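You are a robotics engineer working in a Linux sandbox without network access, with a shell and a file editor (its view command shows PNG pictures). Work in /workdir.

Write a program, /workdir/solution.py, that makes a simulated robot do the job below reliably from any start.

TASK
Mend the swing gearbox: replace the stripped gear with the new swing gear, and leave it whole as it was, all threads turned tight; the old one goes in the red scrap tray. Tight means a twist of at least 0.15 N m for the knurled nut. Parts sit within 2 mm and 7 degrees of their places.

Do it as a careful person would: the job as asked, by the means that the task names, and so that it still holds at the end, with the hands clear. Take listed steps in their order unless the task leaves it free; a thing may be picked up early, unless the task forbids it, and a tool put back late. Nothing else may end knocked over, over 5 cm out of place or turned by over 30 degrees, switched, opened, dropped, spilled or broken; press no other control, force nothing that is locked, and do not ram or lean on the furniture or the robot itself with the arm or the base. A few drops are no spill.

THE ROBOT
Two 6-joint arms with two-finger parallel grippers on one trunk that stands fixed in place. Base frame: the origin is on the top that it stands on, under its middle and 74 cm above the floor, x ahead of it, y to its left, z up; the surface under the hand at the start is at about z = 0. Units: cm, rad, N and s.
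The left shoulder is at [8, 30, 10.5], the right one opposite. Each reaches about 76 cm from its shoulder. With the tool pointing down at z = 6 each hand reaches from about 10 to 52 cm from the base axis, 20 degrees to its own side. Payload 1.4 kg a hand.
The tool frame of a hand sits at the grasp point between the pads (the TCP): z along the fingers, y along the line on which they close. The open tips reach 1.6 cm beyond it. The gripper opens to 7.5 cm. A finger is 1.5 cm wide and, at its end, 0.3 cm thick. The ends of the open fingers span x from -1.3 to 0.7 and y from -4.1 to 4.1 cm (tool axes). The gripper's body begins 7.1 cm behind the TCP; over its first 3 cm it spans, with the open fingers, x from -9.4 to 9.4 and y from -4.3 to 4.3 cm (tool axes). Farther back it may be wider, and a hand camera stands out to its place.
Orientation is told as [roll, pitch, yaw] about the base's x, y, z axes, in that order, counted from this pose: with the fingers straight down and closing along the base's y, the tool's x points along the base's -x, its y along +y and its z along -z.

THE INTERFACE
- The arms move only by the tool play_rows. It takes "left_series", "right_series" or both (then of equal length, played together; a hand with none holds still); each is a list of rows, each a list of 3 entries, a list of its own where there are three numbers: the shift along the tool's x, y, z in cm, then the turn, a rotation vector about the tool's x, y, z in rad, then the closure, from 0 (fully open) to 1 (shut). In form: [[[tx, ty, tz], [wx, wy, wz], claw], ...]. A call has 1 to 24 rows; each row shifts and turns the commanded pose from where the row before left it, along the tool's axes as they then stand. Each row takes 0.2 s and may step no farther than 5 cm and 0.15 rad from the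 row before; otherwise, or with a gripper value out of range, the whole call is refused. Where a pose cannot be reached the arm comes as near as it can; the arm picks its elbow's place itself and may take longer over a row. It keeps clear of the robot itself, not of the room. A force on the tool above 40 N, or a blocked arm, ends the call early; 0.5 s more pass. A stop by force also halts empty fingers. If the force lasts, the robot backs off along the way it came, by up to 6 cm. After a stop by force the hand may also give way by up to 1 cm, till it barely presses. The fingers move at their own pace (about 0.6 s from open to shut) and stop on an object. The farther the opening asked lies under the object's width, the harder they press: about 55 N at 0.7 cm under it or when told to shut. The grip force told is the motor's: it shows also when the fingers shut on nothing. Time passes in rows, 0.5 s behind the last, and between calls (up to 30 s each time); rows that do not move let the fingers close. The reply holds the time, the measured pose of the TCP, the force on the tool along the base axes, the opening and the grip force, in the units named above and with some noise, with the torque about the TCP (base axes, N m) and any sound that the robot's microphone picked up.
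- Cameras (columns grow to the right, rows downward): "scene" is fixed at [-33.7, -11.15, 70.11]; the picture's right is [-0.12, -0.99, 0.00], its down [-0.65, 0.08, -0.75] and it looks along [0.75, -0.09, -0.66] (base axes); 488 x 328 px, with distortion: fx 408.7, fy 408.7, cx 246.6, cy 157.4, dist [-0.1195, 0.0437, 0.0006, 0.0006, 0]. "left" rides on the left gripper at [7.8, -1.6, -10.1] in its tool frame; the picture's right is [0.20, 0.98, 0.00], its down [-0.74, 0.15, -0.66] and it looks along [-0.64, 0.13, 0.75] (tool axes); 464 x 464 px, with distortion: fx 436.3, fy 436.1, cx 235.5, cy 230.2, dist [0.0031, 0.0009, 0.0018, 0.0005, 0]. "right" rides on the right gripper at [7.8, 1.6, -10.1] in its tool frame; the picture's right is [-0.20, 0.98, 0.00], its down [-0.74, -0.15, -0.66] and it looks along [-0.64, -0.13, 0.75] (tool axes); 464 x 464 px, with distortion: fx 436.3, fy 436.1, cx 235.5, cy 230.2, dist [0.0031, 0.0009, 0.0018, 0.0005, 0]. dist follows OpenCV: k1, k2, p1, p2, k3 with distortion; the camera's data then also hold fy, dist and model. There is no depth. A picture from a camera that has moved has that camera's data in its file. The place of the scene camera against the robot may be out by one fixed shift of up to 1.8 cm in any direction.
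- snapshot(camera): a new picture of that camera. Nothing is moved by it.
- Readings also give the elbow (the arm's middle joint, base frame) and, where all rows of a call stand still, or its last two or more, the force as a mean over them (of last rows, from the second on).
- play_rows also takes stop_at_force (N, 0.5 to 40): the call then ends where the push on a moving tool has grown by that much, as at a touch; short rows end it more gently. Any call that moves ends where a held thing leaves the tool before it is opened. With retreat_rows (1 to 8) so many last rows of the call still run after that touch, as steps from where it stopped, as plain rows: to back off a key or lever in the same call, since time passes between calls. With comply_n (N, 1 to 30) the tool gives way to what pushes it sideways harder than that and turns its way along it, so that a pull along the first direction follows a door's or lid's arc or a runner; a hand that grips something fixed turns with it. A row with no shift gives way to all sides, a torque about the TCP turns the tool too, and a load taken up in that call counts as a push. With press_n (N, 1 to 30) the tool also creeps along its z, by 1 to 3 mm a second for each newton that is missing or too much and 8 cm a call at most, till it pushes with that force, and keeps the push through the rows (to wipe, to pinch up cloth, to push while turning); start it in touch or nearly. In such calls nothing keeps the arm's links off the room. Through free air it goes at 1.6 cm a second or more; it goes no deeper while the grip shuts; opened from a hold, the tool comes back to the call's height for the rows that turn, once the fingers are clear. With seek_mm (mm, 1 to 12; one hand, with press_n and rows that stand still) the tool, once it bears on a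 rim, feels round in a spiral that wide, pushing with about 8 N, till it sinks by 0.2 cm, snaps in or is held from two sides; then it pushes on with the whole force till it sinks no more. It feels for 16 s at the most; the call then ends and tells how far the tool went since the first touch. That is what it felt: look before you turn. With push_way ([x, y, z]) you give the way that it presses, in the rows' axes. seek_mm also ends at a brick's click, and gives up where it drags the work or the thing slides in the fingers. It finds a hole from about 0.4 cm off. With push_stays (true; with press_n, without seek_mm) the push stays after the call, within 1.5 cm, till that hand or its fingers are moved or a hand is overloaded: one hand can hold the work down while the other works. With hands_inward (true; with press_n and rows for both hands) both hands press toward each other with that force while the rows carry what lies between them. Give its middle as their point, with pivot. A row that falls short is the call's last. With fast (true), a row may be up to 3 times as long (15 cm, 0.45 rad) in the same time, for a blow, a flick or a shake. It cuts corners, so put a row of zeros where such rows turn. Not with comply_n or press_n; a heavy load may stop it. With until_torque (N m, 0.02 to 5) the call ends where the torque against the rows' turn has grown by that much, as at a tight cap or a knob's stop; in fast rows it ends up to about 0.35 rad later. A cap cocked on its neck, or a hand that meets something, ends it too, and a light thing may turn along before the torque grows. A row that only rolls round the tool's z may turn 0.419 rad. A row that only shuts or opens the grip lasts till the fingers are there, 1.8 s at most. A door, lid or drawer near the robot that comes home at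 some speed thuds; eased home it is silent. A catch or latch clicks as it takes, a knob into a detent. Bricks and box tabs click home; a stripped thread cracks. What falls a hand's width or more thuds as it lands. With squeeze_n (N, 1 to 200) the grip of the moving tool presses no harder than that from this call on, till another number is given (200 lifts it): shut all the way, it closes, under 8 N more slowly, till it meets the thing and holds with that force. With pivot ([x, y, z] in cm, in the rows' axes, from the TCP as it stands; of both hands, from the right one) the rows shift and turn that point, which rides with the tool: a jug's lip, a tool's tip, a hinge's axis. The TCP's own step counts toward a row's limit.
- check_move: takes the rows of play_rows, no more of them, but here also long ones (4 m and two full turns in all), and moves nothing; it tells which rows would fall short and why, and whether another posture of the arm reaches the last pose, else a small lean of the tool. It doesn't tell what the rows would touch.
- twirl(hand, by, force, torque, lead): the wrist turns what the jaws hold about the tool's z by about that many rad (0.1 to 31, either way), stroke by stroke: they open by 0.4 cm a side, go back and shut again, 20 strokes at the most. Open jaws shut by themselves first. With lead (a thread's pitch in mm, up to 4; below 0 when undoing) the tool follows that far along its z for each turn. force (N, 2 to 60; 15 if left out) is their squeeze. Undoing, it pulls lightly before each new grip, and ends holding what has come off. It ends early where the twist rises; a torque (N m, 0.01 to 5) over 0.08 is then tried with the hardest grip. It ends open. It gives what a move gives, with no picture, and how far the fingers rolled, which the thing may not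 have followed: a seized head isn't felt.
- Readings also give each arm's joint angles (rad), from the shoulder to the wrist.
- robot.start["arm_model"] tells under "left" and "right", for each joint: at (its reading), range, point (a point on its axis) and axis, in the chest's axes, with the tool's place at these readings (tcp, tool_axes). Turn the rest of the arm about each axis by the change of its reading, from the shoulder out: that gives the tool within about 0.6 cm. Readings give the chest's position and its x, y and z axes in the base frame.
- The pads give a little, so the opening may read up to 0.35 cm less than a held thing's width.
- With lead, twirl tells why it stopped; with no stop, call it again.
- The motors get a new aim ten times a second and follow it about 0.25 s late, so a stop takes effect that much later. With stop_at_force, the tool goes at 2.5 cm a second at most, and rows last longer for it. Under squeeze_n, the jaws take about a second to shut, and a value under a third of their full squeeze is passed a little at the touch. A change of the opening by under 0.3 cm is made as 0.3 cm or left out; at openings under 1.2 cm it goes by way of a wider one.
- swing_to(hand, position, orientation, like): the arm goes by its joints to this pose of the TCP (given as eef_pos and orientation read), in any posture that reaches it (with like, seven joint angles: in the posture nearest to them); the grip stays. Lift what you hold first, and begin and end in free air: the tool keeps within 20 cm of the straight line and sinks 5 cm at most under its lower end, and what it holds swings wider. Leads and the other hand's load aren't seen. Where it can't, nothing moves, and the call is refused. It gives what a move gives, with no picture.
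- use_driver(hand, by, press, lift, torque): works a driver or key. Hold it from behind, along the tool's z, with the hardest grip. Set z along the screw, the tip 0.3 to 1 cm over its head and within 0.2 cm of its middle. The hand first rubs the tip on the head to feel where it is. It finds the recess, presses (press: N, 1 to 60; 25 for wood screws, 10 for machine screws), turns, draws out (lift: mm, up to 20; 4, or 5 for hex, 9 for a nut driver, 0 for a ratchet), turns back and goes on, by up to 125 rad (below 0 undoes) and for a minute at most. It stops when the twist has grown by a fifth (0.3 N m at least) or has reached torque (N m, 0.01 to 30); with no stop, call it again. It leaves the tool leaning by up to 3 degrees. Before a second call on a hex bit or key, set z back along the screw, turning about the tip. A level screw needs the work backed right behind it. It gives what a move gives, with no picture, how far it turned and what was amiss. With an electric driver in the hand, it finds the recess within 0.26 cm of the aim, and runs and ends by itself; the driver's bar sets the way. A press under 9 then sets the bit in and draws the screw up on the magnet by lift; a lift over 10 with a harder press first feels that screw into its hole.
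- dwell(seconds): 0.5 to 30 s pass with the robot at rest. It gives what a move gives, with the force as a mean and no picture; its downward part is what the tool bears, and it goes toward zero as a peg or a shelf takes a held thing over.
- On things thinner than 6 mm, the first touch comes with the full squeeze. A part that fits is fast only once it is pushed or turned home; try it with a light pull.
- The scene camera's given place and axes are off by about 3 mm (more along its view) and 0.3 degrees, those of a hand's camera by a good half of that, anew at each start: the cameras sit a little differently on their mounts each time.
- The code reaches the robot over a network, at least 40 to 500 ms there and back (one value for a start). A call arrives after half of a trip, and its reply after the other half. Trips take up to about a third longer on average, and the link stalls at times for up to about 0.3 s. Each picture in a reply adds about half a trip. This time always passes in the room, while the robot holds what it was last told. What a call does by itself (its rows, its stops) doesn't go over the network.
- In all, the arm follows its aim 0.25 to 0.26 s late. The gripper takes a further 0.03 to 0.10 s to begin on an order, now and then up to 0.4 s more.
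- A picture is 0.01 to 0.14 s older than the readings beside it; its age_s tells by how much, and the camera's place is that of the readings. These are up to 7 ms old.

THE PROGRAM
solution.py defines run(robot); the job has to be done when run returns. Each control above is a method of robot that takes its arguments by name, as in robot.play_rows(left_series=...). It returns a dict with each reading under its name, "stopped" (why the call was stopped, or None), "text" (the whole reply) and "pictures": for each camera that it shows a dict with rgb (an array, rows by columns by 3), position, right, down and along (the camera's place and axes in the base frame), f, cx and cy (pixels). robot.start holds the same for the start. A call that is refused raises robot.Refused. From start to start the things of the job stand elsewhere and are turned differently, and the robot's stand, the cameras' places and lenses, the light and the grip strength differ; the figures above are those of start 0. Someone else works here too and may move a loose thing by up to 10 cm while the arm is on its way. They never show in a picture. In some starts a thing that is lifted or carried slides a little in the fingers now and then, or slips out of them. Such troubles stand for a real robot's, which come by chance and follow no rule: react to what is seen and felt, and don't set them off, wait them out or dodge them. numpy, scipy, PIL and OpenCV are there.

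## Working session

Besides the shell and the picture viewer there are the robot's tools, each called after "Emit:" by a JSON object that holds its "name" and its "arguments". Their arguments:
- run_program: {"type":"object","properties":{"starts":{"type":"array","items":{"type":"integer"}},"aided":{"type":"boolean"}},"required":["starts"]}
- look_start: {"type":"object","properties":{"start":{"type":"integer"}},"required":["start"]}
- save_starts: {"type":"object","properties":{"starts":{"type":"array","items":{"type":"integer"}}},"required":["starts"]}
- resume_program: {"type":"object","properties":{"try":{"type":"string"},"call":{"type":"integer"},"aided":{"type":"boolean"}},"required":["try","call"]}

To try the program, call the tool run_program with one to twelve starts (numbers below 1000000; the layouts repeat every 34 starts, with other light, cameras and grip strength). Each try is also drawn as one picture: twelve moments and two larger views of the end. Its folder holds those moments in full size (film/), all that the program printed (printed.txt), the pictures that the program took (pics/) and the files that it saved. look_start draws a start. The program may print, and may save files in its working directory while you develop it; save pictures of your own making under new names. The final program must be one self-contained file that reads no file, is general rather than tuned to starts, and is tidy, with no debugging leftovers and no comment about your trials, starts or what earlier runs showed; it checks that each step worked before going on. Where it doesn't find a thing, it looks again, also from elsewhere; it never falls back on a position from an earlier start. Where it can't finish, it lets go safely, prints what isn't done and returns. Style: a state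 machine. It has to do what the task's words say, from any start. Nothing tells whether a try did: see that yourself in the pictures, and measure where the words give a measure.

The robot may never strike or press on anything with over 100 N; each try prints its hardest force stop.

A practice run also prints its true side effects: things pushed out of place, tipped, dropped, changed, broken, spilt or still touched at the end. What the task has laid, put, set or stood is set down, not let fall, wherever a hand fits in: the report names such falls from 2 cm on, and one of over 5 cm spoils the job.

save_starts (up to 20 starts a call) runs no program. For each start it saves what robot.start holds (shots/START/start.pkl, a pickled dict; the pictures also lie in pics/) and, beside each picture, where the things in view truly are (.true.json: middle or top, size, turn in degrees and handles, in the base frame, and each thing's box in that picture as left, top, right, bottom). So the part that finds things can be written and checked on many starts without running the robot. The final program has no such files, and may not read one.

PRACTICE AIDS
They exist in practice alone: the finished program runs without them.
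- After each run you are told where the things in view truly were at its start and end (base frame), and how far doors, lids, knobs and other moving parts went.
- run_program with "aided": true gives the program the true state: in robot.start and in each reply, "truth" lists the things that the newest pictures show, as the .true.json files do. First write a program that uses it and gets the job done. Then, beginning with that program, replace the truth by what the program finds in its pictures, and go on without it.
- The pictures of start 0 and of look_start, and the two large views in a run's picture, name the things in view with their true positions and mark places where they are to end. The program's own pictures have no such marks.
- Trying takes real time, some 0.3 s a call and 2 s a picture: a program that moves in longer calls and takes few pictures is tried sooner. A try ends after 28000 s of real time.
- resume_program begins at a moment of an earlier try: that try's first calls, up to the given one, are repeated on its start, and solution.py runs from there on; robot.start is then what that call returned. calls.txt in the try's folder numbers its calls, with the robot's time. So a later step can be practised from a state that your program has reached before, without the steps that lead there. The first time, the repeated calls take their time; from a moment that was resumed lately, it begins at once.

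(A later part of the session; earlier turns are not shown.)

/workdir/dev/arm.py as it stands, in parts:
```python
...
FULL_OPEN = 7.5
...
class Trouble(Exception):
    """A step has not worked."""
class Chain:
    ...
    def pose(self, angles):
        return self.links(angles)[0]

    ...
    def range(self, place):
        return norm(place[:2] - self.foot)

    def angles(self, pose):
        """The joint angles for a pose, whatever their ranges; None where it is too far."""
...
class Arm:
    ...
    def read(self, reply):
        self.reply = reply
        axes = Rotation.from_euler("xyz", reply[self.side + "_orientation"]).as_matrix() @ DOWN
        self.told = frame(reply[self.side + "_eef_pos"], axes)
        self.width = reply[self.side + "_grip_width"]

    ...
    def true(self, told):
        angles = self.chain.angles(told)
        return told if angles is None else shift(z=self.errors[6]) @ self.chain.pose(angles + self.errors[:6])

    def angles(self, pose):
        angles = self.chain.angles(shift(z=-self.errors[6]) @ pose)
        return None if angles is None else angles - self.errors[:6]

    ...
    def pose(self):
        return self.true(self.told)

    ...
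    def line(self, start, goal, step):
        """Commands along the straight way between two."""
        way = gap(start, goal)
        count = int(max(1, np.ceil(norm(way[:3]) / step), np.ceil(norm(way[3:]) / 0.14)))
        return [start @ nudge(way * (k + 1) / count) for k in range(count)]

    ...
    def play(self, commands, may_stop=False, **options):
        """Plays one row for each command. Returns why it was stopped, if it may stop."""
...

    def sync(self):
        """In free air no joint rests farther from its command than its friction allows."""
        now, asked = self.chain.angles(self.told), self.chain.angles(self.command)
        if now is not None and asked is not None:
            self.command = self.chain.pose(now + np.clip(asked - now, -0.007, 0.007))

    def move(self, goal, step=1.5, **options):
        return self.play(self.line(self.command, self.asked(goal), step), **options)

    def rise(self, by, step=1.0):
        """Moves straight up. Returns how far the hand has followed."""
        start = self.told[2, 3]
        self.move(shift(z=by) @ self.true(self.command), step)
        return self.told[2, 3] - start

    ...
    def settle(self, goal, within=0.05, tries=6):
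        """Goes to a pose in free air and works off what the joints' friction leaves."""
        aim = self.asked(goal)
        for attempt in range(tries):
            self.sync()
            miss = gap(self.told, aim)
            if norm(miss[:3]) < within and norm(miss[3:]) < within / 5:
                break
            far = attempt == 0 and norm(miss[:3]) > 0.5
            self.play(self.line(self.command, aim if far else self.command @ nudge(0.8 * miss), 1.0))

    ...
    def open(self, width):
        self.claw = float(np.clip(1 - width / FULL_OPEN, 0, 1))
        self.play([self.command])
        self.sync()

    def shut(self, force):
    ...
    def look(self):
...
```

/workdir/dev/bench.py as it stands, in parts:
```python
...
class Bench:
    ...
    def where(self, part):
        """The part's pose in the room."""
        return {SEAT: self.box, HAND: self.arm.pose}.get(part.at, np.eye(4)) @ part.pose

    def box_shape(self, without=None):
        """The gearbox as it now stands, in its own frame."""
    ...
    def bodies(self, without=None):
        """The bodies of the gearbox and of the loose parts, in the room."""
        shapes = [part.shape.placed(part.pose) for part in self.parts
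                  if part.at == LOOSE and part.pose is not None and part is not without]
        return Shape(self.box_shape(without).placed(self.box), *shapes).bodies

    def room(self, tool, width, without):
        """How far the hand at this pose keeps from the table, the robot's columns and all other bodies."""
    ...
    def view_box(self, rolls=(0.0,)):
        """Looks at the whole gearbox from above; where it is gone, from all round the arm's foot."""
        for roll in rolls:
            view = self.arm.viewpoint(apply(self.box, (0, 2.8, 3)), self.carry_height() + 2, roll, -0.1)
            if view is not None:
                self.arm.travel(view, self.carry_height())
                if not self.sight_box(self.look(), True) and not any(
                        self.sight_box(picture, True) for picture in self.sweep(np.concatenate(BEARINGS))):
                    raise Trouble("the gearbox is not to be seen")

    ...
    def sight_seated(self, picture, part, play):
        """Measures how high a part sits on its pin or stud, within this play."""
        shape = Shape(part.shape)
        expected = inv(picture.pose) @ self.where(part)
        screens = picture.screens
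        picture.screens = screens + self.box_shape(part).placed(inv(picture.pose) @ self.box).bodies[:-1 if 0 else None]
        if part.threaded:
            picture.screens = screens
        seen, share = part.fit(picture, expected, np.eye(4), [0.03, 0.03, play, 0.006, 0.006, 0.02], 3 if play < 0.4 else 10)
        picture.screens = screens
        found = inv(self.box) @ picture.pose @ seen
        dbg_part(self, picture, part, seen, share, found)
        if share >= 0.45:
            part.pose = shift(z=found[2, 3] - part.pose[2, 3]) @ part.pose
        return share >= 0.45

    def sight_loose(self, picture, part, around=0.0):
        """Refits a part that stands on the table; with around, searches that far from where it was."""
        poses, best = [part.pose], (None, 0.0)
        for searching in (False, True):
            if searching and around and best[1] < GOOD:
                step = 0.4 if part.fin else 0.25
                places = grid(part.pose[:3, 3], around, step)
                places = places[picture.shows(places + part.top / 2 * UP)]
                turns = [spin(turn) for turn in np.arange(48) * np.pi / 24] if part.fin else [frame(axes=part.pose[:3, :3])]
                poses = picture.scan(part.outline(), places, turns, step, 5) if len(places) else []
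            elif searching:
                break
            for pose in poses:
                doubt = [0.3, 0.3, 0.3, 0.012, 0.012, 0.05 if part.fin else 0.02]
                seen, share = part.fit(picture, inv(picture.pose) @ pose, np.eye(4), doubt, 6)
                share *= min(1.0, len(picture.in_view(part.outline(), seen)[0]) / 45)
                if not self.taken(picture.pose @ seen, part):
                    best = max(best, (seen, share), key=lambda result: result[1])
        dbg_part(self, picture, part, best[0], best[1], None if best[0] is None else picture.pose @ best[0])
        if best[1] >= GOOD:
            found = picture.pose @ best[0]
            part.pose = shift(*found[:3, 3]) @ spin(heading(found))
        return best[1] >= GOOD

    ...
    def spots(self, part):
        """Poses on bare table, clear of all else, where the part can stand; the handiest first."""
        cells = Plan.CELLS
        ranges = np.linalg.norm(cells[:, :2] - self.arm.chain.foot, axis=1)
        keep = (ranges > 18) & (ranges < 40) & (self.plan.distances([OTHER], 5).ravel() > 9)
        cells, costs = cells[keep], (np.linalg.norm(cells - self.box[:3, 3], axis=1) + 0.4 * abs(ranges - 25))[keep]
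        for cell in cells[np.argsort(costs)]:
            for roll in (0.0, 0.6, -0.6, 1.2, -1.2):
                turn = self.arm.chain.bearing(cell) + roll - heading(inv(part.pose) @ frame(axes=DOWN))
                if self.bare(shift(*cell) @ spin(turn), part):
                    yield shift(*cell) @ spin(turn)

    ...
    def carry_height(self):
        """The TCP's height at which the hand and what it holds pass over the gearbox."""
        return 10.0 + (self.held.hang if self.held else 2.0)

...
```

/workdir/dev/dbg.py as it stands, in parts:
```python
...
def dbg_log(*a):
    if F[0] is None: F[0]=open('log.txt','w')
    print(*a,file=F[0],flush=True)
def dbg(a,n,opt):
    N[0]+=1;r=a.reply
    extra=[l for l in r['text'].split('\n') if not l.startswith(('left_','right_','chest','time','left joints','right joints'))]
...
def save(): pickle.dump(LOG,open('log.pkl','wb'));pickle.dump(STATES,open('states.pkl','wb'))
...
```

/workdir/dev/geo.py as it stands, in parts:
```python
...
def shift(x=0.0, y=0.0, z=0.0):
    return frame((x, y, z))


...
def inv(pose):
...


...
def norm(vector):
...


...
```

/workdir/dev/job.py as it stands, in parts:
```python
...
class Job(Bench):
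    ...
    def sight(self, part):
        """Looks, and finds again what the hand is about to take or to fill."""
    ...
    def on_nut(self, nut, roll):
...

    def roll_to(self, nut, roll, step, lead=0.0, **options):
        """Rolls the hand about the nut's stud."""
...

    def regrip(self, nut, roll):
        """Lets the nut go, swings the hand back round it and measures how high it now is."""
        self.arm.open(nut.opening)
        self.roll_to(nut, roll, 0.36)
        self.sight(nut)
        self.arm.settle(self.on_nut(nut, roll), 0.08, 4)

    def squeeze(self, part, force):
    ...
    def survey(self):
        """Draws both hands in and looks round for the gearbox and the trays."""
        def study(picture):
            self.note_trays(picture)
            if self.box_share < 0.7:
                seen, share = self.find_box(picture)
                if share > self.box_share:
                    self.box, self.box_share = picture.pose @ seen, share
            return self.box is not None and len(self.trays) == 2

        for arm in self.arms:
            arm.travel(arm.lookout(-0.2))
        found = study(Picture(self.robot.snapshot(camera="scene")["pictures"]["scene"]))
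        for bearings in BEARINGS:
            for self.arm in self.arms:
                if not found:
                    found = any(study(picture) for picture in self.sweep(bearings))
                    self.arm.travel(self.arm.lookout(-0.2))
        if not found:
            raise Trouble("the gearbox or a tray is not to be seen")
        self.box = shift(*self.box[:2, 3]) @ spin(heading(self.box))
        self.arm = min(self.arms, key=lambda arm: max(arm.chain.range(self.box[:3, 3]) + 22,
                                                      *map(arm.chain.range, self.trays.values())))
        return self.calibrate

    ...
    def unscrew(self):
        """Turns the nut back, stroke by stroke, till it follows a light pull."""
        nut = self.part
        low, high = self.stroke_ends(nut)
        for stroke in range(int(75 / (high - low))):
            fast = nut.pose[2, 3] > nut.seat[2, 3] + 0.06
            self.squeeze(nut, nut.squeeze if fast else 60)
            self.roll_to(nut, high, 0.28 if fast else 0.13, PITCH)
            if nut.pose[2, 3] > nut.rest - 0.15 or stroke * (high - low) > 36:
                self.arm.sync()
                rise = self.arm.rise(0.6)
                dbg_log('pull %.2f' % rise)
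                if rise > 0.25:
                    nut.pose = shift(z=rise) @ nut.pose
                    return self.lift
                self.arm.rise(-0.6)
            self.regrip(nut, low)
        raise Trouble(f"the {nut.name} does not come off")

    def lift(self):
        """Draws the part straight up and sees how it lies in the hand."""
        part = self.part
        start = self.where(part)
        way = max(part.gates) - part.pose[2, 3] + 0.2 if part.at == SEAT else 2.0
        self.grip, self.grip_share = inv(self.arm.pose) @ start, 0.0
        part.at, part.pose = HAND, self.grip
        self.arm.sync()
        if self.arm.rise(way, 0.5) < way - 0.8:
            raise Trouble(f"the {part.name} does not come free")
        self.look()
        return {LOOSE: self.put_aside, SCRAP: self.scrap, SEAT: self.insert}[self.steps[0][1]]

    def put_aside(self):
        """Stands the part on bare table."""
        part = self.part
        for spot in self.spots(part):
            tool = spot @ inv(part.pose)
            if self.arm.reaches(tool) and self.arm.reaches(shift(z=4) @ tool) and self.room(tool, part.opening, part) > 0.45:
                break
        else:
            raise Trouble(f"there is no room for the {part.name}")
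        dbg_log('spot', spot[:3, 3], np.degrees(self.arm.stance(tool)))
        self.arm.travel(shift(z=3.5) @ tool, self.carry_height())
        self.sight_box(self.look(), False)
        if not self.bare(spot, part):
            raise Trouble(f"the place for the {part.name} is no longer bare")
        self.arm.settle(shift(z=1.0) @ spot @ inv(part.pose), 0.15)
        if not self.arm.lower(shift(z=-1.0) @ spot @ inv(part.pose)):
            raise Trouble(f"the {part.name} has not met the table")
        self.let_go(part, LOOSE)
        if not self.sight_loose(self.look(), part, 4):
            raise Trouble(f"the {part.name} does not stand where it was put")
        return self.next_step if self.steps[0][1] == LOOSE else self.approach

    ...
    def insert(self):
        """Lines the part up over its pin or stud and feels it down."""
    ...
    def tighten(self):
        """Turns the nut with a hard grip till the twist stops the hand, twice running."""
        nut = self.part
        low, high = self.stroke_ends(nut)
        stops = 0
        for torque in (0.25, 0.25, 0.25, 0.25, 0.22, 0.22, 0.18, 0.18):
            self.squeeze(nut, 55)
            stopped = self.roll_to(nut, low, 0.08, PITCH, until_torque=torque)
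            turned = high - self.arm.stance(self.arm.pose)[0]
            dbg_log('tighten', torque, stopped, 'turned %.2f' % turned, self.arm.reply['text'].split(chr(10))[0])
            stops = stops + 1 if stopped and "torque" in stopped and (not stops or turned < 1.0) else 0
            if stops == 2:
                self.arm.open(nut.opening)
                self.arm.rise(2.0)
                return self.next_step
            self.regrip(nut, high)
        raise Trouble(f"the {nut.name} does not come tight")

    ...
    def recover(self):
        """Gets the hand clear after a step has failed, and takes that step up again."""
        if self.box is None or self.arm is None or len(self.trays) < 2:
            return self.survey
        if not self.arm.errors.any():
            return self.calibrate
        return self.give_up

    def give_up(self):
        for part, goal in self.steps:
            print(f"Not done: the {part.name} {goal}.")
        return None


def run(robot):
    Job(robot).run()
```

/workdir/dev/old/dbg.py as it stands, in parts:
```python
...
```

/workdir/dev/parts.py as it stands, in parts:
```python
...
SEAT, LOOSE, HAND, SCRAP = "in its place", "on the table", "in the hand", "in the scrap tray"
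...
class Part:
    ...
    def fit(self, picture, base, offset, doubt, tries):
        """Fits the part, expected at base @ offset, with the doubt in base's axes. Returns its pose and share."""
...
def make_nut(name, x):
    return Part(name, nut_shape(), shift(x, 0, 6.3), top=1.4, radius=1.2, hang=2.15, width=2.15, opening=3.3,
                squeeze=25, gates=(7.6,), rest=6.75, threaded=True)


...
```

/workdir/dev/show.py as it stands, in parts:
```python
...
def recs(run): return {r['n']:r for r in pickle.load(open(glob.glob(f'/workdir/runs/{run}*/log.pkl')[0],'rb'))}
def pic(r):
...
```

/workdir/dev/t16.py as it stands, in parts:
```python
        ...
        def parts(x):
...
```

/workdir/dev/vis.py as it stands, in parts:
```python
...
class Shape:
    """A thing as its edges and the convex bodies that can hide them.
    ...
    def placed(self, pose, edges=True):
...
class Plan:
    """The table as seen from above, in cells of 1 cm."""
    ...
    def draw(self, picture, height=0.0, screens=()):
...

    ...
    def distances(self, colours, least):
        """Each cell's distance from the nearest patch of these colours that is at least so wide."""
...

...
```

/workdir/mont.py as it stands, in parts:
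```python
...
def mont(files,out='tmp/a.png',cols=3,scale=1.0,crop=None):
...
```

View /workdir/tmp/a.png

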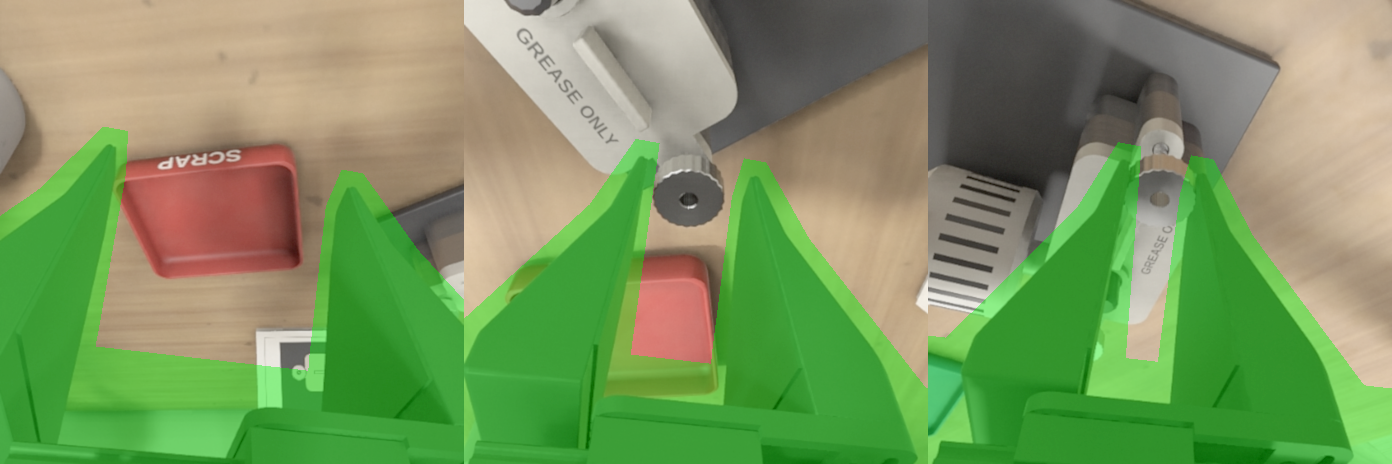

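```bash
cd /workdir && cat > dev/t22.py <<'EOF'
from show import *
R=recs('021_start71');ims=[]
pal=np.array([[0,0,0],[90,140,190],[0,0,255],[255,0,0],[200,200,200]],np.uint8)
ns=[n for n in R if R[n]['state'].startswith('calib')][3:]
for n in ns[::2]:
    r=R[n];p=pic(r)
    c=Plan().draw(p).colours
    ims+=[p.raw[...,::-1].copy(),cv2.resize(pal[c][::-1,::-1],None,fx=3,fy=3,interpolation=0)]
mont(ims,out='/workdir/tmp/a.png',cols=4,scale=0.7)
EOF
cd dev && python3 t22.py
```

```text
(no output)
```

View /workdir/tmp/a.png

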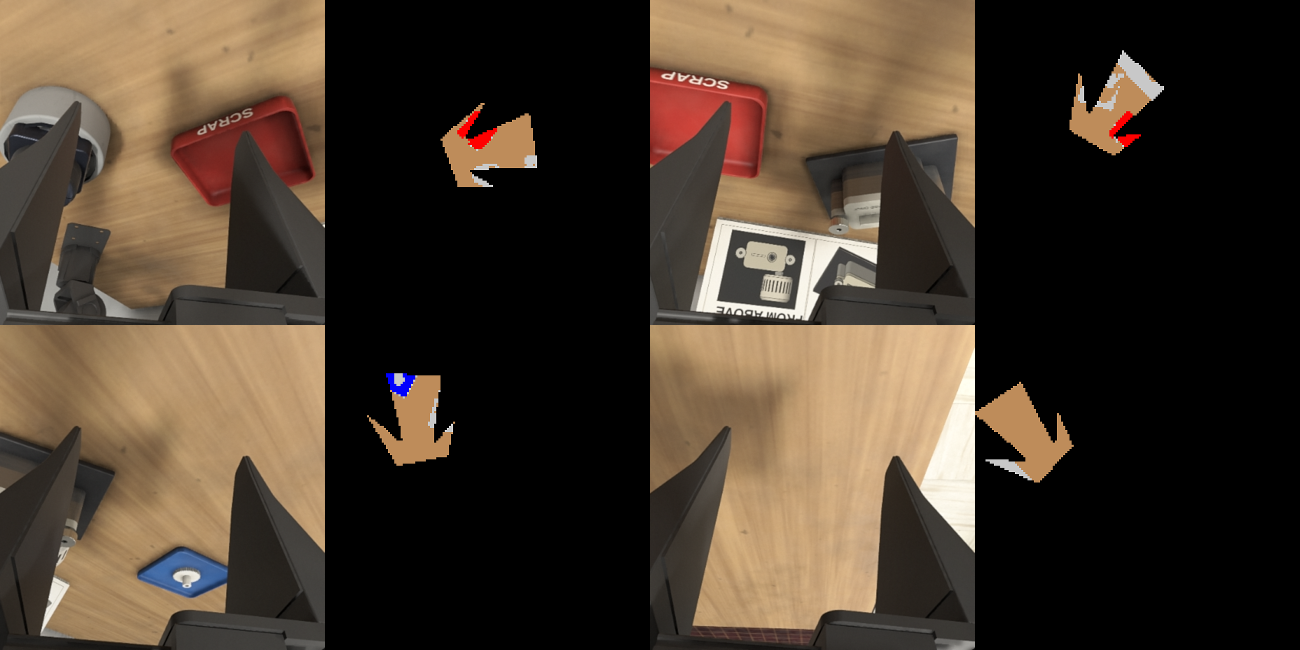

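```bash
cd /workdir && grep -n "== lift" runs/021_start77/log.txt; awk '/== lift first nut/,/== grasp second/' runs/021_start77/log.txt | cut -c1-150; awk '/== grasp cover/,/== lift worm/' runs/021_start77/log.txt | cut -c1-150
```

```text
144:== lift first nut (call 119, t=213.9)
272:== lift second nut (call 221, t=385.6)
315:== lift cover (call 256, t=433.3)
356:== lift worm wheel (call 288, t=473.2)
== lift first nut (call 119, t=213.9)
    .120 r2  t=215.1 p=[ 20.58 -11.86  10.26] s=[116.   0.   1.] e=[-0.05 -0.02 -0.19] F=[ 1. -0. -1.] Mz=-0.03 w=2.2 g=21.1 
  #121 first nut hand 0.77 [ 0.02 -0.04  2.28] [0.3 0.3] 56
== put_aside first nut (call 121, t=215.1)
spot [ 9. -7.  0.] [-34.39  -0.09   0.45]
    .122 r24  t=221.2 p=[ 8.86 -6.22 10.19] s=[-35.   1.   2.] e=[0.   0.09 0.05] F=[ 1. -0.  1.] Mz=-0.03 w=2.2 g=20.6 
    .123 r3  t=222.6 p=[ 8.84 -6.3   5.98] s=[-35.   2.   2.] e=[-0.02  0.02  0.09] F=[ 0.  0. -0.] Mz=-0.02 w=2.2 g=20.3 
  #124 first nut hand 0.71 [ 0.02 -0.03  2.27] [0.4 0.3] 56
    .125 r3  t=224.4 p=[ 8.84 -6.26  3.56] s=[-35.   1.   2.] e=[-0.03  0.07  0.18] F=[1. 0. 2.] Mz=0.03 w=2.2 g=20.5 
    .126 r1  t=225.4 p=[ 8.86 -6.26  3.55] s=[-35.   1.   2.] e=[-0.03  0.13  0.32] F=[0. 0. 3.] Mz=-0.03 w=2.2 g=20.7 
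    .127 r1  t=226.3 p=[ 8.87 -6.26  3.53] s=[-35.   1.   2.] e=[-0.03  0.17  0.41] F=[-1. -2.  1.] Mz=-0.1 w=2.2 g=20.4 
    .128 r1  t=227.3 p=[ 8.87 -6.25  3.51] s=[-35.   1.   1.] e=[-0.04  0.2   0.43] F=[-0. -0.  5.] Mz=-0.02 w=2.2 g=20.4 
    .129 r1  t=228.3 p=[ 8.82 -6.27  3.51] s=[-35.   1.   1.] e=[-0.1   0.19  0.43] F=[-2. -2.  5.] Mz=-0.06 w=2.2 g=20.7 
    .130 r1  t=229.3 p=[ 8.86 -6.27  3.51] s=[-35.   1.   1.] e=[-0.1   0.2   0.42] F=[ 0. -1.  5.] Mz=-0.04 w=2.2 g=21.4 
    .131 r2  t=230.5 p=[ 8.89 -6.28  3.46] s=[-34.   1.   1.] e=[-0.08  0.17  0.56] F=[-2. -1.  8.] Mz=-0.04 w=2.2 g=20.4 
    .132 r2  t=231.7 p=[ 8.88 -6.27  3.43] s=[-34.   1.   1.] e=[-0.08  0.21  0.84] F=[-2. -1. 11.] Mz=-0.07 w=2.2 g=20.5 
    .133 r1  t=233.3 p=[ 8.84 -6.3   3.5 ] s=[-35.   1.   1.] e=[-0.12  0.18  0.91] F=[0. 0. 1.] Mz=-0.01 w=3.3 g=0.1 
    .134 r2  t=234.5 p=[ 8.78 -6.63  3.77] s=[-34.   0.   1.] e=[-0.19 -0.19 -1.07] F=[-1. -1. -1.] Mz=0.0 w=3.3 g=0.0 
  #135 first nut table 0.56 [ 8.78 -7.15  0.54] [-0. -0.] 172
== next_step first nut (call 135, t=234.5)
== approach second nut (call 135, t=234.5)
== grasp second nut (call 135, t=234.5)
== grasp cover (call 236, t=408.3)
    .237 r1  t=410.2 p=[ 26.2  -17.41   3.22] s=[-1.  1.  2.] e=[-0.14  0.02 -0.28] F=[-0. -1. -0.] Mz=0.01 w=2.11 g=0.0 
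    .238 r21  t=415.2 p=[19.16 -8.24 12.18] s=[52.  2.  2.] e=[ 0.07 -0.07 -0.02] F=[ 0. -2.  0.] Mz=0.03 w=2.11 g=0.1 
  #239 box 0.88 d=[ 0.12  0.12 -0.01] [0.2 0.1 0.1] z=-0.02 tilt=0.3 
    .240 r2  t=416.9 p=[19.31 -8.17 10.08] s=[53.  2.  2.] e=[0.07 0.09 0.1 ] F=[-0. -0.  0.] Mz=-0.02 w=2.11 g=0.0 
    .241 r1  t=417.9 p=[19.17 -8.35  9.93] s=[53.  2.  1.] e=[-0.01 -0.02  0.02] F=[0. 1. 1.] Mz=0.05 w=2.11 g=0.0 
    .242 r1  t=418.8 p=[19.18 -8.35  9.91] s=[53.  2.  1.] e=[-0.05 -0.1  -0.04] F=[-1. -1. -1.] Mz=0.03 w=2.11 g=0.0 
    .243 r1  t=419.8 p=[19.19 -8.18  9.87] s=[53.  2.  2.] e=[-0.05  0.08 -0.11] F=[-0. -1. -0.] Mz=-0.01 w=2.11 g=0.0 
    .244 r1  t=420.8 p=[19.21 -8.24  9.9 ] s=[53.  2.  1.] e=[-0.08  0.05 -0.17] F=[-0.  0.  1.] Mz=0.02 w=2.11 g=0.1 
  #245 box 0.89 d=[0.   0.02 0.01] [ 0.  -0.1 -0. ] z=-0.01 tilt=0.3 
line_up [-0.03 -0.   -0.09] [ 0.17 -0.21  0.16]
    .246 r2  t=422.6 p=[19.33 -8.15  9.64] s=[53.  2.  1.] e=[0.02 0.14 0.17] F=[1. 1. 1.] Mz=-0.02 w=2.11 g=0.0 
    .247 r2  t=423.8 p=[19.25 -8.24  9.02] s=[53.  2.  1.] e=[-0.    0.1   0.15] F=[-1.  0.  0.] Mz=-0.02 w=2.11 g=0.1 
    .248 r2  t=425.0 p=[19.22 -8.22  8.38] s=[53.  2.  2.] e=[-0.03  0.12  0.11] F=[ 0. -1.  0.] Mz=0.03 w=2.11 g=0.0 
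    .249 r2  t=426.2 p=[19.29 -8.26  8.29] s=[53.  2.  2.] e=[0.03 0.09 0.14] F=[-0.  1. -0.] Mz=0.0 w=2.11 g=0.1 
    .250 r1  t=427.2 p=[19.2  -8.14  8.22] s=[53.  2.  1.] e=[-0.02  0.19  0.12] F=[2. 2. 1.] Mz=0.05 w=2.11 g=0.1 
    .251 r1  t=428.1 p=[19.22 -8.25  8.16] s=[53.  2.  1.] e=[-0.03  0.16  0.07] F=[0. 0. 0.] Mz=0.04 w=2.11 g=0.0 
    .252 r1  t=429.2 p=[19.22 -8.25  8.16] s=[53.  2.  1.] e=[-0.05  0.14  0.02] F=[-1. -1. -0.] Mz=-0.01 w=2.11 g=0.0 
    .253 r1  t=430.1 p=[19.25 -8.27  8.16] s=[53.  2.  1.] e=[-0.05  0.09 -0.03] F=[-1. -0. -1.] Mz=0.01 w=2.11 g=0.1 
    .254 r1  t=431.1 p=[19.25 -8.27  8.17] s=[53.  2.  1.] e=[-0.05  0.05 -0.06] F=[-1.  0.  1.] Mz=0.02 w=2.11 g=0.1 
  #255 box 0.86 d=[ 0.04  0.02 -0.  ] [-0.   0.  -0.2] z=-0.01 tilt=0.2 
line_up [-0.03 -0.   -0.05] [ 0.04 -0.07  0.03]
    .256 r1 {'squeeze_n': 45} t=433.3 p=[19.27 -8.29  8.16] s=[53.  1.  1.] e=[-0.04  0.01 -0.07] F=[0. 0. 1.] Mz=-0.01 w=0.29 g=60.3 
== lift cover (call 256, t=433.3)
    .257 r7  t=435.4 p=[19.27 -8.32 11.38] s=[53.  1.  1.] e=[-0.03 -0.01 -0.25] F=[-0. -0. -1.] Mz=0.07 w=0.29 g=59.6 
  #258 cover hand 0.98 [-1.83 -0.03  2.56] [0.2 0.3] -0
== put_aside cover (call 258, t=435.4)
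spot [ 31. -25.   0.] [36.81 -0.36  0.08]
    .259 r14  t=439.8 p=[ 30.25 -25.61   6.22] s=[36.  1.  2.] e=[-0.11  0.18 -0.05] F=[-0.  0.  1.] Mz=0.02 w=0.29 g=59.9 
  #260 cover hand 0.98 [-1.84 -0.03  2.57] [0.3 0.3] -0
    .261 r3  t=441.6 p=[ 30.34 -25.62   3.91] s=[36.  1.  2.] e=[-0.02  0.17  0.14] F=[-1.  0. -0.] Mz=0.0 w=0.29 g=60.2 
    .262 r1  t=442.6 p=[ 30.31 -25.78   3.75] s=[36.  1.  2.] e=[-0.06  0.15  0.09] F=[-1. -0. -1.] Mz=-0.04 w=0.29 g=59.4 
    .263 r2  t=443.8 p=[ 30.4  -25.85   3.42] s=[36.  1.  2.] e=[-0.    0.09  0.06] F=[-0.  0.  0.] Mz=0.0 w=0.29 g=60.4 
    .264 r2  t=445.0 p=[ 30.37 -25.77   3.04] s=[36.  1.  2.] e=[-0.01  0.14 -0.02] F=[0. 1. 1.] Mz=0.03 w=0.29 g=60.5 
    .265 r2  t=446.1 p=[ 30.44 -25.81   2.82] s=[36.  1.  2.] e=[0.07 0.11 0.06] F=[1. 1. 1.] Mz=-0.02 w=0.29 g=60.0 
    .266 r2  t=447.3 p=[ 30.38 -25.79   2.56] s=[36.  1.  2.] e=[0.06 0.12 0.1 ] F=[ 2. -0.  2.] Mz=0.03 w=0.29 g=60.4 
    .267 r2  t=448.5 p=[ 30.38 -25.76   2.54] s=[36.  1.  2.] e=[0.07 0.16 0.38] F=[2. 1. 6.] Mz=0.0 w=0.29 g=60.0 
    .268 r2  t=449.6 p=[ 30.39 -25.84   2.52] s=[36.  1.  2.] e=[0.09 0.1  0.66] F=[2. 2. 7.] Mz=-0.02 w=0.29 g=60.3 
    .269 r1  t=451.3 p=[ 30.38 -25.79   2.6 ] s=[36.  1.  1.] e=[0.08 0.15 0.74] F=[0. 0. 0.] Mz=-0.04 w=1.99 g=0.0 
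    .270 r2  t=452.5 p=[ 30.1  -25.94   3.46] s=[36.  1.  1.] e=[-0.18  0.   -0.71] F=[ 0.  1. -0.] Mz=0.01 w=1.99 g=0.0 
  #271 cover table 0.90 [ 30.86 -25.09  -0.28] [0.2 0.4] -134
== next_step cover (call 271, t=452.5)
== approach worm wheel (call 271, t=452.5)
== grasp worm wheel (call 271, t=452.5)
    .272 r1  t=454.4 p=[ 30.24 -25.84   3.64] s=[36.  1.  2.] e=[-0.04  0.1  -0.53] F=[1. 0. 0.] Mz=0.02 w=2.69 g=0.0 
    .273 r15  t=458.2 p=[17.96 -5.21 12.03] s=[-13.   2.   1.] e=[-0.21  0.09 -0.23] F=[-0. -2. -1.] Mz=0.01 w=2.69 g=0.1 
  #274 box 0.90 d=[ 0.02 -0.11 -0.02] [-0.2 -0.3  0.2] z=-0.02 tilt=0.1 
    .275 r2  t=460.1 p=[17.98 -5.19 10.87] s=[-13.   2.   1.] e=[-0.1   0.13  0.15] F=[ 0. -0.  0.] Mz=-0.01 w=2.69 g=0.0 
    .276 r1  t=461.1 p=[18.12 -5.37 10.72] s=[-13.   2.   1.] e=[-0.05  0.05  0.12] F=[-2. -2.  0.] Mz=-0.03 w=2.69 g=0.1 
  #277 box 0.89 d=[0.05 0.02 0.01] [-0.1  0.1 -0.3] z=-0.01 tilt=0.1 
line_up [-0.03 -0.01 -0.01] [-0.18 -0.05  0.23]
    .278 r2  t=462.8 p=[18.07 -5.36 10.13] s=[-12.   1.   1.] e=[-0.12  0.05  0.13] F=[-0. -0.  0.] Mz=0.0 w=2.69 g=0.0 
    .279 r2  t=464.0 p=[18.03 -5.39  9.6 ] s=[-13.   1.   1.] e=[-0.21  0.02  0.2 ] F=[0. 0. 0.] Mz=0.0 w=2.69 g=0.0 
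    .280 r2  t=465.2 p=[18.17 -5.34  8.95] s=[-12.   1.   1.] e=[-0.15  0.04  0.15] F=[-2. -1. -1.] Mz=-0.01 w=2.69 g=0.2 
    .281 r2  t=466.4 p=[18.21 -5.33  8.51] s=[-12.   2.   1.] e=[-0.11  0.06  0.18] F=[-1.  1.  1.] Mz=0.01 w=2.69 g=0.0 
    .282 r1  t=467.4 p=[18.17 -5.42  8.29] s=[-12.   2.   1.] e=[-0.11 -0.01  0.03] F=[1. 4. 1.] Mz=0.05 w=2.69 g=0.0 
    .283 r1  t=468.6 p=[17.99 -5.36  8.28] s=[-13.   1.   1.] e=[-0.28 -0.01 -0.09] F=[-0. -2. -1.] Mz=0.0 w=2.69 g=0.0 
    .284 r1  t=469.6 p=[18.14 -5.37  8.39] s=[-13.   2.   1.] e=[-0.27 -0.03 -0.1 ] F=[1. 1. 0.] Mz=0.01 w=2.69 g=0.1 
  #285 box 0.85 d=[-0.06  0.04  0.03] [ 0.2 -0.1  0. ] z=0.02 tilt=0.2 
line_up [ 0.   -0.1  -0.07] [ 0.11 -0.11 -0.07]
    .286 r1  t=471.1 p=[18.15 -5.26  8.51] s=[-13.   2.   1.] e=[-0.25  0.01 -0.04] F=[-1. -1. -1.] Mz=0.03 w=2.69 g=0.0 
  #287 box 0.85 d=[-0.02 -0.06 -0.01] [-0.1 -0.   0. ] z=0.01 tilt=0.1 
line_up [0.06 0.01 0.06] [ 0.17  0.11 -0.1 ]
    .288 r1 {'squeeze_n': 40} t=473.2 p=[18.2  -5.27  8.51] s=[-13.   2.   1.] e=[-0.2  -0.   -0.04] F=[ 0.  0. -0.] Mz=-0.06 w=1.2 g=35.3 
== lift worm wheel (call 288, t=473.2)
```

```bash
cd /workdir && python3 - <<'EOF'
import re
def sub(f,a,b):
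    s=open(f).read();assert s.count(a)==1,(f,a,s.count(a));open(f,'w').write(s.replace(a,b))
A='dev/arm.py'
sub(A,'''    def sync(self):
        """In free air no joint rests farther from its command than its friction allows."""
        now, asked = self.chain.angles(self.told), self.chain.angles(self.command)
        if now is not None and asked is not None:
            self.command = self.chain.pose(now + np.clip(asked - now, -0.007, 0.007))
''','''    def sync(self, excess=(0, 0, 0)):
        """Corrects the command's record: in free air no joint rests farther from it than friction allows.

        Returns the corrections so far. Where they add up, the hand is not in free air after all.
        """
        now, asked = self.chain.angles(self.told), self.chain.angles(self.command)
        if now is None or asked is None:
            return excess
        command = self.chain.pose(now + np.clip(asked - now, -0.007, 0.007))
        if norm(excess + self.command[:3, 3] - command[:3, 3]) > 1.0:
            self.command = shift(*excess) @ self.command
            raise Trouble(f"the {self.side} hand is held up")
        excess, self.command = excess + self.command[:3, 3] - command[:3, 3], command
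        return excess

    def relax(self):
        """Takes back whatever push is left in the command."""
        self.play(self.line(self.command, self.told, 0.5), may_stop=True)
''')
sub(A,'''        self.move(shift(z=by) @ self.true(self.command), step)
''','''        self.move(shift(z=by + start - self.command[2, 3]) @ self.true(self.command), step)
''')
sub(A,'''        aim = self.asked(goal)
        for attempt in range(tries):
            self.sync()
''','''        aim, excess = self.asked(goal), np.zeros(3)
        for attempt in range(tries):
            excess = self.sync(excess)
''')
sub(A,'''        self.play([self.command])
        self.sync()
''','''        self.play([self.command])
''')
sub('dev/parts.py','width=2.15, opening=3.3','width=2.15, opening=3.1')
J='dev/job.py'
sub(J,'''        """Lets the nut go, swings the hand back round it and measures how high it now is."""
        self.arm.open(nut.opening)
        self.roll_to(nut, roll, 0.36)
        self.sight(nut)
        self.arm.settle(self.on_nut(nut, roll), 0.08, 4)
''','''        """Lets the nut go, swings the hand back above it, measures how high it now is and comes down round it."""
        self.arm.open(nut.opening)
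        self.arm.rise(1.6)
        self.roll_to(nut, roll, 0.36)
        self.sight(nut)
        self.arm.settle(shift(z=1.2) @ self.on_nut(nut, roll), 0.25, 3)
        self.arm.settle(self.on_nut(nut, roll), 0.1, 5)
''')
sub(J,'''                self.arm.sync()
                rise = self.arm.rise(0.6)
                dbg_log('pull %.2f' % rise)
                if rise > 0.25:
                    nut.pose = shift(z=rise) @ nut.pose
                    return self.lift
                self.arm.rise(-0.6)
''','''                rise = self.arm.rise(0.7)
                dbg_log('pull %.2f' % rise)
                if rise > 0.2:
                    nut.pose = shift(z=rise) @ nut.pose
                    return self.lift
                self.arm.rise(0.0)
''')
sub(J,'''        self.arm.sync()
        if self.arm.rise(way, 0.5)''','''        if self.arm.rise(way, 0.5)''')
sub(J,"self.room(tool, part.opening, part) > 0.45","self.room(tool, part.opening, part) > 0.1")
sub(J,'''        if not self.arm.errors.any():
            return self.calibrate
        return self.give_up
''','''        if not self.arm.errors.any():
            return self.calibrate
        if not self.steps:
            return None
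        part = self.held
        self.arm.relax()
        if part and self.arm.width < 0.5 * part.width:
            self.arm.open(FULL_OPEN)
            dbg_log('LOST')
            self.arm.look()
            self.robot.snapshot(camera="scene")
            return self.give_up
        if not part:
            self.arm.open(self.part.opening)
        self.arm.rise(np.clip(self.carry_height() - self.arm.pose[2, 3], 0.5, 3.5))
        self.view_box()
        return self.deliver if part else self.approach
''')
sub(J,'''        self.look()
        return {LOOSE: self.put_aside, SCRAP: self.scrap, SEAT: self.insert}[self.steps[0][1]]
''','''        return self.deliver

    def deliver(self):
        """Sees how the part lies in the hand, and where it has to go."""
        self.look()
        return {LOOSE: self.put_aside, SCRAP: self.scrap, SEAT: self.insert}[self.steps[0][1]]
''')
sub(J,'"""Draws the part straight up and sees how it lies in the hand."""','"""Draws the part straight up."""')
B='dev/bench.py'
sub(B,'''        keep = (ranges > 18) & (ranges < 40) & (self.plan.distances([OTHER], 5).ravel() > 9)
''','''        keep = (ranges > 18) & (ranges < 40) & (self.plan.distances([OTHER], 5).ravel() > 9)
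        keep &= (np.linalg.norm(cells, axis=1) > 23) & (cells[:, 0] > 12)
''')
sub(B,"for roll in (0.0, 0.6, -0.6, 1.2, -1.2):","for roll in (0.0, 0.6, -0.6):")
sub(B,"doubt = [0.3, 0.3, 0.3, 0.012, 0.012, 0.05 if part.fin else 0.02]","doubt = [0.3, 0.3, 0.08 if part.threaded else 0.3, 0.012, 0.012, 0.05 if part.fin else 0.02]")
sub(B,'''        shape = Shape(part.shape)
        expected = inv(picture.pose) @ self.where(part)
        screens = picture.screens
        picture.screens = screens + self.box_shape(part).placed(inv(picture.pose) @ self.box).bodies[:-1 if 0 else None]
        if part.threaded:
            picture.screens = screens
        seen, share = part.fit(picture, expected, np.eye(4), [0.03, 0.03, play, 0.006, 0.006, 0.02], 3 if play < 0.4 else 10)
        picture.screens = screens
''','''        expected, screens = inv(picture.pose) @ self.where(part), picture.screens
        if part.teeth:
            picture.screens = screens + self.box_shape(part).placed(inv(picture.pose) @ self.box).bodies
        doubt = [0.03, 0.03, play, 0.006, 0.006, 0.02]
        seen, share = part.fit(picture, expected, np.eye(4), doubt, 3 if play < 0.4 else 10)
        picture.screens = screens
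''')
EOF
cat > solution.py <<'EOF'
import sys;sys.path.insert(0,'/workdir/dev')
import dbg,job
def run(robot):
    try: job.run(robot)
    finally: dbg.save()
EOF
cat > dev/sum.py <<'EOF'
"""python3 dev/sum.py NNN : one line of states a run, troubles and odd stops"""
import sys,glob,re
for d in sorted(glob.glob(f'/workdir/runs/{sys.argv[1]}*')):
    try: L=open(d+'/log.txt').read().split('\n')
    except Exception: print(d,'no log');continue
    st=[l for l in L if l.startswith('==')]
    print('##',d.split('/')[-1],st[-1][3:]);cur=''
    for l in L:
        if l.startswith('=='): cur=l[3:]
        if l.startswith(('TROUBLE','LOST')) or 'MOVED' in l and 'calibrate' not in cur: print('   ',cur,'|',l.strip()[:170])
        elif l.startswith('    .') and re.search(r'g=\S+ +\S',l) and 'until_torque' not in l: print('   ',cur,'|',l.split()[0],re.sub(r'.*g=\S+ +','',l)[:170])
EOF
```

```text
(no output)
```

Emit:
{"name": "run_program", "arguments": {"starts": [68,71,77,80]}}

```text
start 68: the program ran to its end; ended at 356 s after 286 calls; force stops 0; side effects: none; picture: runs/022_start68/film.png
truly, at the start (base frame, cm): swing gear case middle [31.4, -14.9, 3.8], turned -57.0 degrees; new swing gear middle [17.6, 5.2, 1.5], turned -41.0 degrees; worm wheel middle [28.3, -15.3, 5.6], turned -57.0 degrees; gearbox cover middle [29.1, -16.5, 6.5], turned -57.0 degrees; knurled nut middle [26.0, -11.8, 7.0], turned -57.0 degrees; knurled nut middle [32.1, -21.2, 7.0], turned -57.0 degrees; scrap top [52.8, -29.3, 0.4], turned -10.0 degrees; red scrap tray middle [52.8, -29.3, 1.2], turned -10.0 degrees; gearbox leaflet middle [54.9, 7.3, 13.3], turned -39.0 degrees; blue spares tray middle [17.6, 5.2, 0.6], turned -41.0 degrees
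truly, at the end (base frame, cm): swing gear case middle [31.4, -14.9, 3.8], turned -57.0 degrees; new swing gear middle [17.6, 5.2, 1.5], turned -41.0 degrees; worm wheel middle [28.3, -15.3, 5.6], turned -58.0 degrees; gearbox cover middle [29.1, -16.5, 6.5], turned -57.0 degrees; knurled nut middle [26.0, -11.8, 7.0], turned -57.0 degrees; knurled nut middle [21.2, -20.9, 0.7], turned 13.0 degrees; scrap top [52.8, -29.3, 0.4], turned -10.0 degrees; blue spares tray middle [17.6, 5.2, 0.6], turned -41.0 degrees; red scrap tray middle [52.8, -29.3, 1.2], turned -10.0 degrees; gearbox leaflet middle [54.9, 7.3, 13.3], turned -39.0 degrees
put_aside: the first nut does not stand where it was put
approach: the first nut is not to be seen
approach: the first nut is not to be seen
approach: the first nut is not to be seen
approach: the first nut is not to be seen
approach: the first nut is not to be seen
grasp: the first nut is not where it was
grasp: the first nut is not where it was
Not done: the first nut on the table.
Not done: the second nut on the table.
Not done: the cover on the table.
Not done: the worm wheel on the table.
Not done: the stripped gear in the scrap tray.
Not done: the new gear in its place.
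Not done: the worm wheel in its place.
Not done: the cover in its place.
Not done: the second nut in its place.
Not done: the first nut in its place.

start 71: the program ran to its end; ended at 382 s after 271 calls; force stops 0; side effects: none; picture: runs/022_start71/film.png
truly, at the start (base frame, cm): swing gear case middle [39.3, 15.9, 3.8], turned -106.0 degrees; new swing gear middle [56.2, 39.3, 1.5], turned -118.0 degrees; worm wheel middle [37.0, 18.0, 5.6], turned -106.0 degrees; gearbox cover middle [36.6, 16.7, 6.5], turned -106.0 degrees; knurled nut middle [38.2, 22.0, 7.0], turned -106.0 degrees; knurled nut middle [35.1, 11.3, 7.0], turned -106.0 degrees; scrap top [19.7, 3.2, 0.4], turned -132.0 degrees; blue spares tray middle [56.2, 39.3, 0.6], turned -118.0 degrees; red scrap tray middle [19.7, 3.2, 1.2], turned -132.0 degrees; gearbox leaflet middle [56.5, -1.9, 13.3], turned -137.0 degrees
truly, at the end (base frame, cm): swing gear case middle [39.3, 15.9, 3.8], turned -106.0 degrees; new swing gear middle [56.2, 39.3, 1.5], turned -118.0 degrees; gearbox cover middle [36.6, 16.7, 6.5], turned -106.0 degrees; knurled nut middle [28.1, 18.2, 0.7], turned 161.0 degrees; scrap top [19.7, 3.2, 0.4], turned -132.0 degrees; red scrap tray middle [19.7, 3.2, 1.2], turned -132.0 degrees; gearbox leaflet middle [56.5, -1.9, 13.3], turned -137.0 degrees; blue spares tray middle [56.2, 39.3, 0.6], turned -118.0 degrees
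put_aside: the first nut does not stand where it was put
grasp: the first nut is not where it was
grasp: the first nut is not where it was
grasp: the first nut is not where it was
grasp: the first nut is not where it was
grasp: the first nut is not where it was
grasp: the first nut is not where it was
grasp: the first nut is not where it was
Not done: the first nut on the table.
Not done: the second nut on the table.
Not done: the cover on the table.
Not done: the worm wheel on the table.
Not done: the stripped gear in the scrap tray.
Not done: the new gear in its place.
Not done: the worm wheel in its place.
Not done: the cover in its place.
Not done: the second nut in its place.
Not done: the first nut in its place.

start 77: the program ran to its end; ended at 954 s after 680 calls; force stops 0; side effects: none; picture: runs/022_start77/film.png
truly, at the start (base frame, cm): swing gear case middle [21.6, -6.1, 3.8], turned -68.0 degrees; new swing gear middle [12.5, 14.1, 1.5], turned -55.0 degrees; gearbox cover middle [19.0, -7.2, 6.5], turned -68.0 degrees; knurled nut middle [17.0, -2.0, 7.0], turned -68.0 degrees; scrap top [48.4, -19.0, 0.4], turned -67.0 degrees; red scrap tray middle [48.4, -19.0, 1.2], turned -67.0 degrees; gearbox leaflet middle [49.2, 18.1, 13.3], turned -53.0 degrees; blue spares tray middle [12.5, 14.1, 0.6], turned -55.0 degrees
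truly, at the end (base frame, cm): swing gear case middle [21.6, -6.1, 3.8], turned -68.0 degrees; worm wheel middle [18.5, -5.9, 5.6], turned -72.0 degrees; gearbox cover middle [19.1, -7.3, 6.5], turned -68.0 degrees; knurled nut middle [27.4, -17.8, 0.7], turned -23.0 degrees; stripped gear middle [48.9, -17.7, 1.5], turned -119.0 degrees; blue spares tray middle [12.5, 14.1, 0.6], turned -55.0 degrees; gearbox leaflet middle [49.2, 18.1, 13.3], turned -53.0 degrees; red scrap tray middle [48.4, -19.0, 1.2], turned -67.0 degrees
grasp: the worm wheel is not where it was
insert: the right arm was stopped: out of reach
recover: the right hand is held up
recover: the right hand is held up
recover: the right hand is held up
recover: the right hand is held up
recover: the right hand is held up
recover: the right hand is held up
recover: the right hand is held up
Not done: the second nut in its place.
Not done: the first nut in its place.

start 80: the program ran to its end; ended at 699 s after 597 calls; force stops 0; side effects: gb cover is still touched; picture: runs/022_start80/film.png
truly, at the start (base frame, cm): swing gear case middle [30.2, -10.9, 3.8], turned -22.0 degrees; new swing gear middle [19.6, 9.6, 1.5], turned -42.0 degrees; worm wheel middle [27.9, -13.0, 5.6], turned -22.0 degrees; gearbox cover middle [29.2, -13.5, 6.5], turned -22.0 degrees; knurled nut middle [24.0, -11.4, 7.0], turned -22.0 degrees; knurled nut middle [34.4, -15.6, 7.0], turned -22.0 degrees; scrap top [54.0, -28.1, 0.4], turned -32.0 degrees; red scrap tray middle [54.0, -28.1, 1.2], turned -32.0 degrees; blue spares tray middle [19.6, 9.6, 0.6], turned -42.0 degrees; gearbox leaflet middle [56.8, 7.0, 13.3], turned -54.0 degrees
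truly, at the end (base frame, cm): swing gear case middle [30.2, -10.9, 3.8], turned -22.0 degrees; new swing gear middle [30.6, -14.1, 4.1], turned -65.0 degrees; worm wheel middle [27.9, -13.0, 5.6], turned -26.0 degrees; gearbox cover middle [29.0, -13.3, 11.2], turned -21.0 degrees; knurled nut middle [33.3, -25.2, 0.7], turned -27.0 degrees; knurled nut middle [27.4, -22.6, 0.7], turned 4.0 degrees; stripped gear middle [53.3, -27.4, 1.5], turned -71.0 degrees; blue spares tray middle [19.6, 9.6, 0.6], turned -42.0 degrees; red scrap tray middle [54.0, -28.1, 1.2], turned -32.0 degrees; gearbox leaflet middle [56.8, 7.0, 13.3], turned -54.0 degrees
insert: the gearbox is not where it was
insert: the gearbox is not where it was
insert: the gearbox is not where it was
insert: the gearbox is not where it was
insert: the gearbox is not where it was
insert: the gearbox is not where it was
insert: the gearbox is not where it was
insert: the gearbox is not where it was
Not done: the cover in its place.
Not done: the second nut in its place.
Not done: the first nut in its place.
```

```bash
cd /workdir; grep -n "#.*nut table\|#.*nut hand" runs/022_start68/log.txt | head -20; grep -n "#.*nut table\|#.*nut hand" runs/022_start71/log.txt | head; awk '/== grasp worm wheel/{c++} c==2' runs/022_start77/log.txt | grep -v "^    \." | cut -c1-150 | head -70
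```

```text
158:  #131 first nut hand 0.73 [-0.12 -0.09  2.15] [0.7 0.2] 12
162:  #133 first nut hand 0.68 [-0.12 -0.07  2.16] [0.7 0.2] 12
168:  #139 first nut table 0.41 [ 21.43 -21.07   0.99] [0. 0.] -163
180:  #147 first nut table 0.50 [ 21.35 -21.23   0.99] [0. 0.] -163
183:  #149 first nut table 0.48 [ 21.17 -21.34   0.99] [0. 0.] -163
185:  #151 first nut table 0.53 [ 21.18 -21.4    0.99] [ 0. -0.] -163
187:  #153 first nut table 0.50 [ 36.74 -19.94   0.98] [-0. -0.] -163
190:  #155 first nut table 0.52 [ 32.38 -13.64   0.99] [0. 0.] -163
193:  #157 first nut table 0.48 [ 21.49 -20.9    1.  ] [0. 0.] -163
195:  #159 first nut table 0.48 [31.77 -8.12  1.01] [ 0. -0.] -163
207:  #167 first nut table 0.50 [ 21.34 -21.26   0.99] [0. 0.] -163
210:  #169 first nut table 0.49 [ 34.99 -11.82   1.01] [0. 0.] -163
212:  #171 first nut table 0.51 [ 21.14 -21.36   0.99] [ 0. -0.] -163
214:  #173 first nut table 0.51 [ 36.71 -19.89   1.  ] [0. 0.] -163
217:  #175 first nut table 0.52 [ 32.45 -13.6    0.99] [ 0. -0.] -163
220:  #177 first nut table 0.51 [ 21.42 -20.92   0.99] [0. 0.] -163
222:  #179 first nut table 0.51 [30.38 -9.14  1.03] [0. 0.] -163
234:  #187 first nut table 0.47 [ 21.29 -21.26   0.99] [ 0. -0.] -163
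237:  #189 first nut table 0.52 [ 21.11 -21.32   0.99] [0. 0.] -163
239:  #191 first nut table 0.53 [ 21.19 -21.32   0.99] [ 0. -0.] -163
179:  #152 first nut hand 0.69 [0.03 0.   2.12] [-2.4  0.6] 10
183:  #154 first nut hand 0.46 [ 0.02 -0.01  2.12] [-2.4  0.6] 10
191:  #162 first nut table 0.53 [29.14 18.99  0.36] [-0.  0.] 145
203:  #170 first nut table 0.59 [29.16 18.87  0.37] [-0.  0.] 145
207:  #173 first nut table 0.56 [29.17 18.86  0.37] [ 0. -0.] 145
210:  #176 first nut table 0.52 [29.14 18.85  0.36] [-0. -0.] 145
222:  #184 first nut table 0.59 [29.12 18.85  0.36] [-0.  0.] 145
226:  #187 first nut table 0.61 [29.16 18.83  0.36] [ 0. -0.] 145
230:  #191 first nut table 0.52 [29.14 18.83  0.35] [-0.  0.] 145
242:  #199 first nut table 0.61 [29.11 18.82  0.36] [-0. -0.] 145
== grasp worm wheel (call 467, t=681.2)
  #470 worm wheel table 0.01 [34.03 -5.17 -0.16] [-0. -0.] -86
TROUBLE the worm wheel is not where it was
== recover worm wheel (call 470, t=685.9)
  #475 box 0.82 d=[-0.12 -0.05  0.02] [0.1 0.1 0.2] z=0.01 tilt=0.1 
== approach worm wheel (call 475, t=692.4)
  #478 worm wheel table 0.73 [ 34.55 -12.98  -0.16] [0.1 0.1] -83
```

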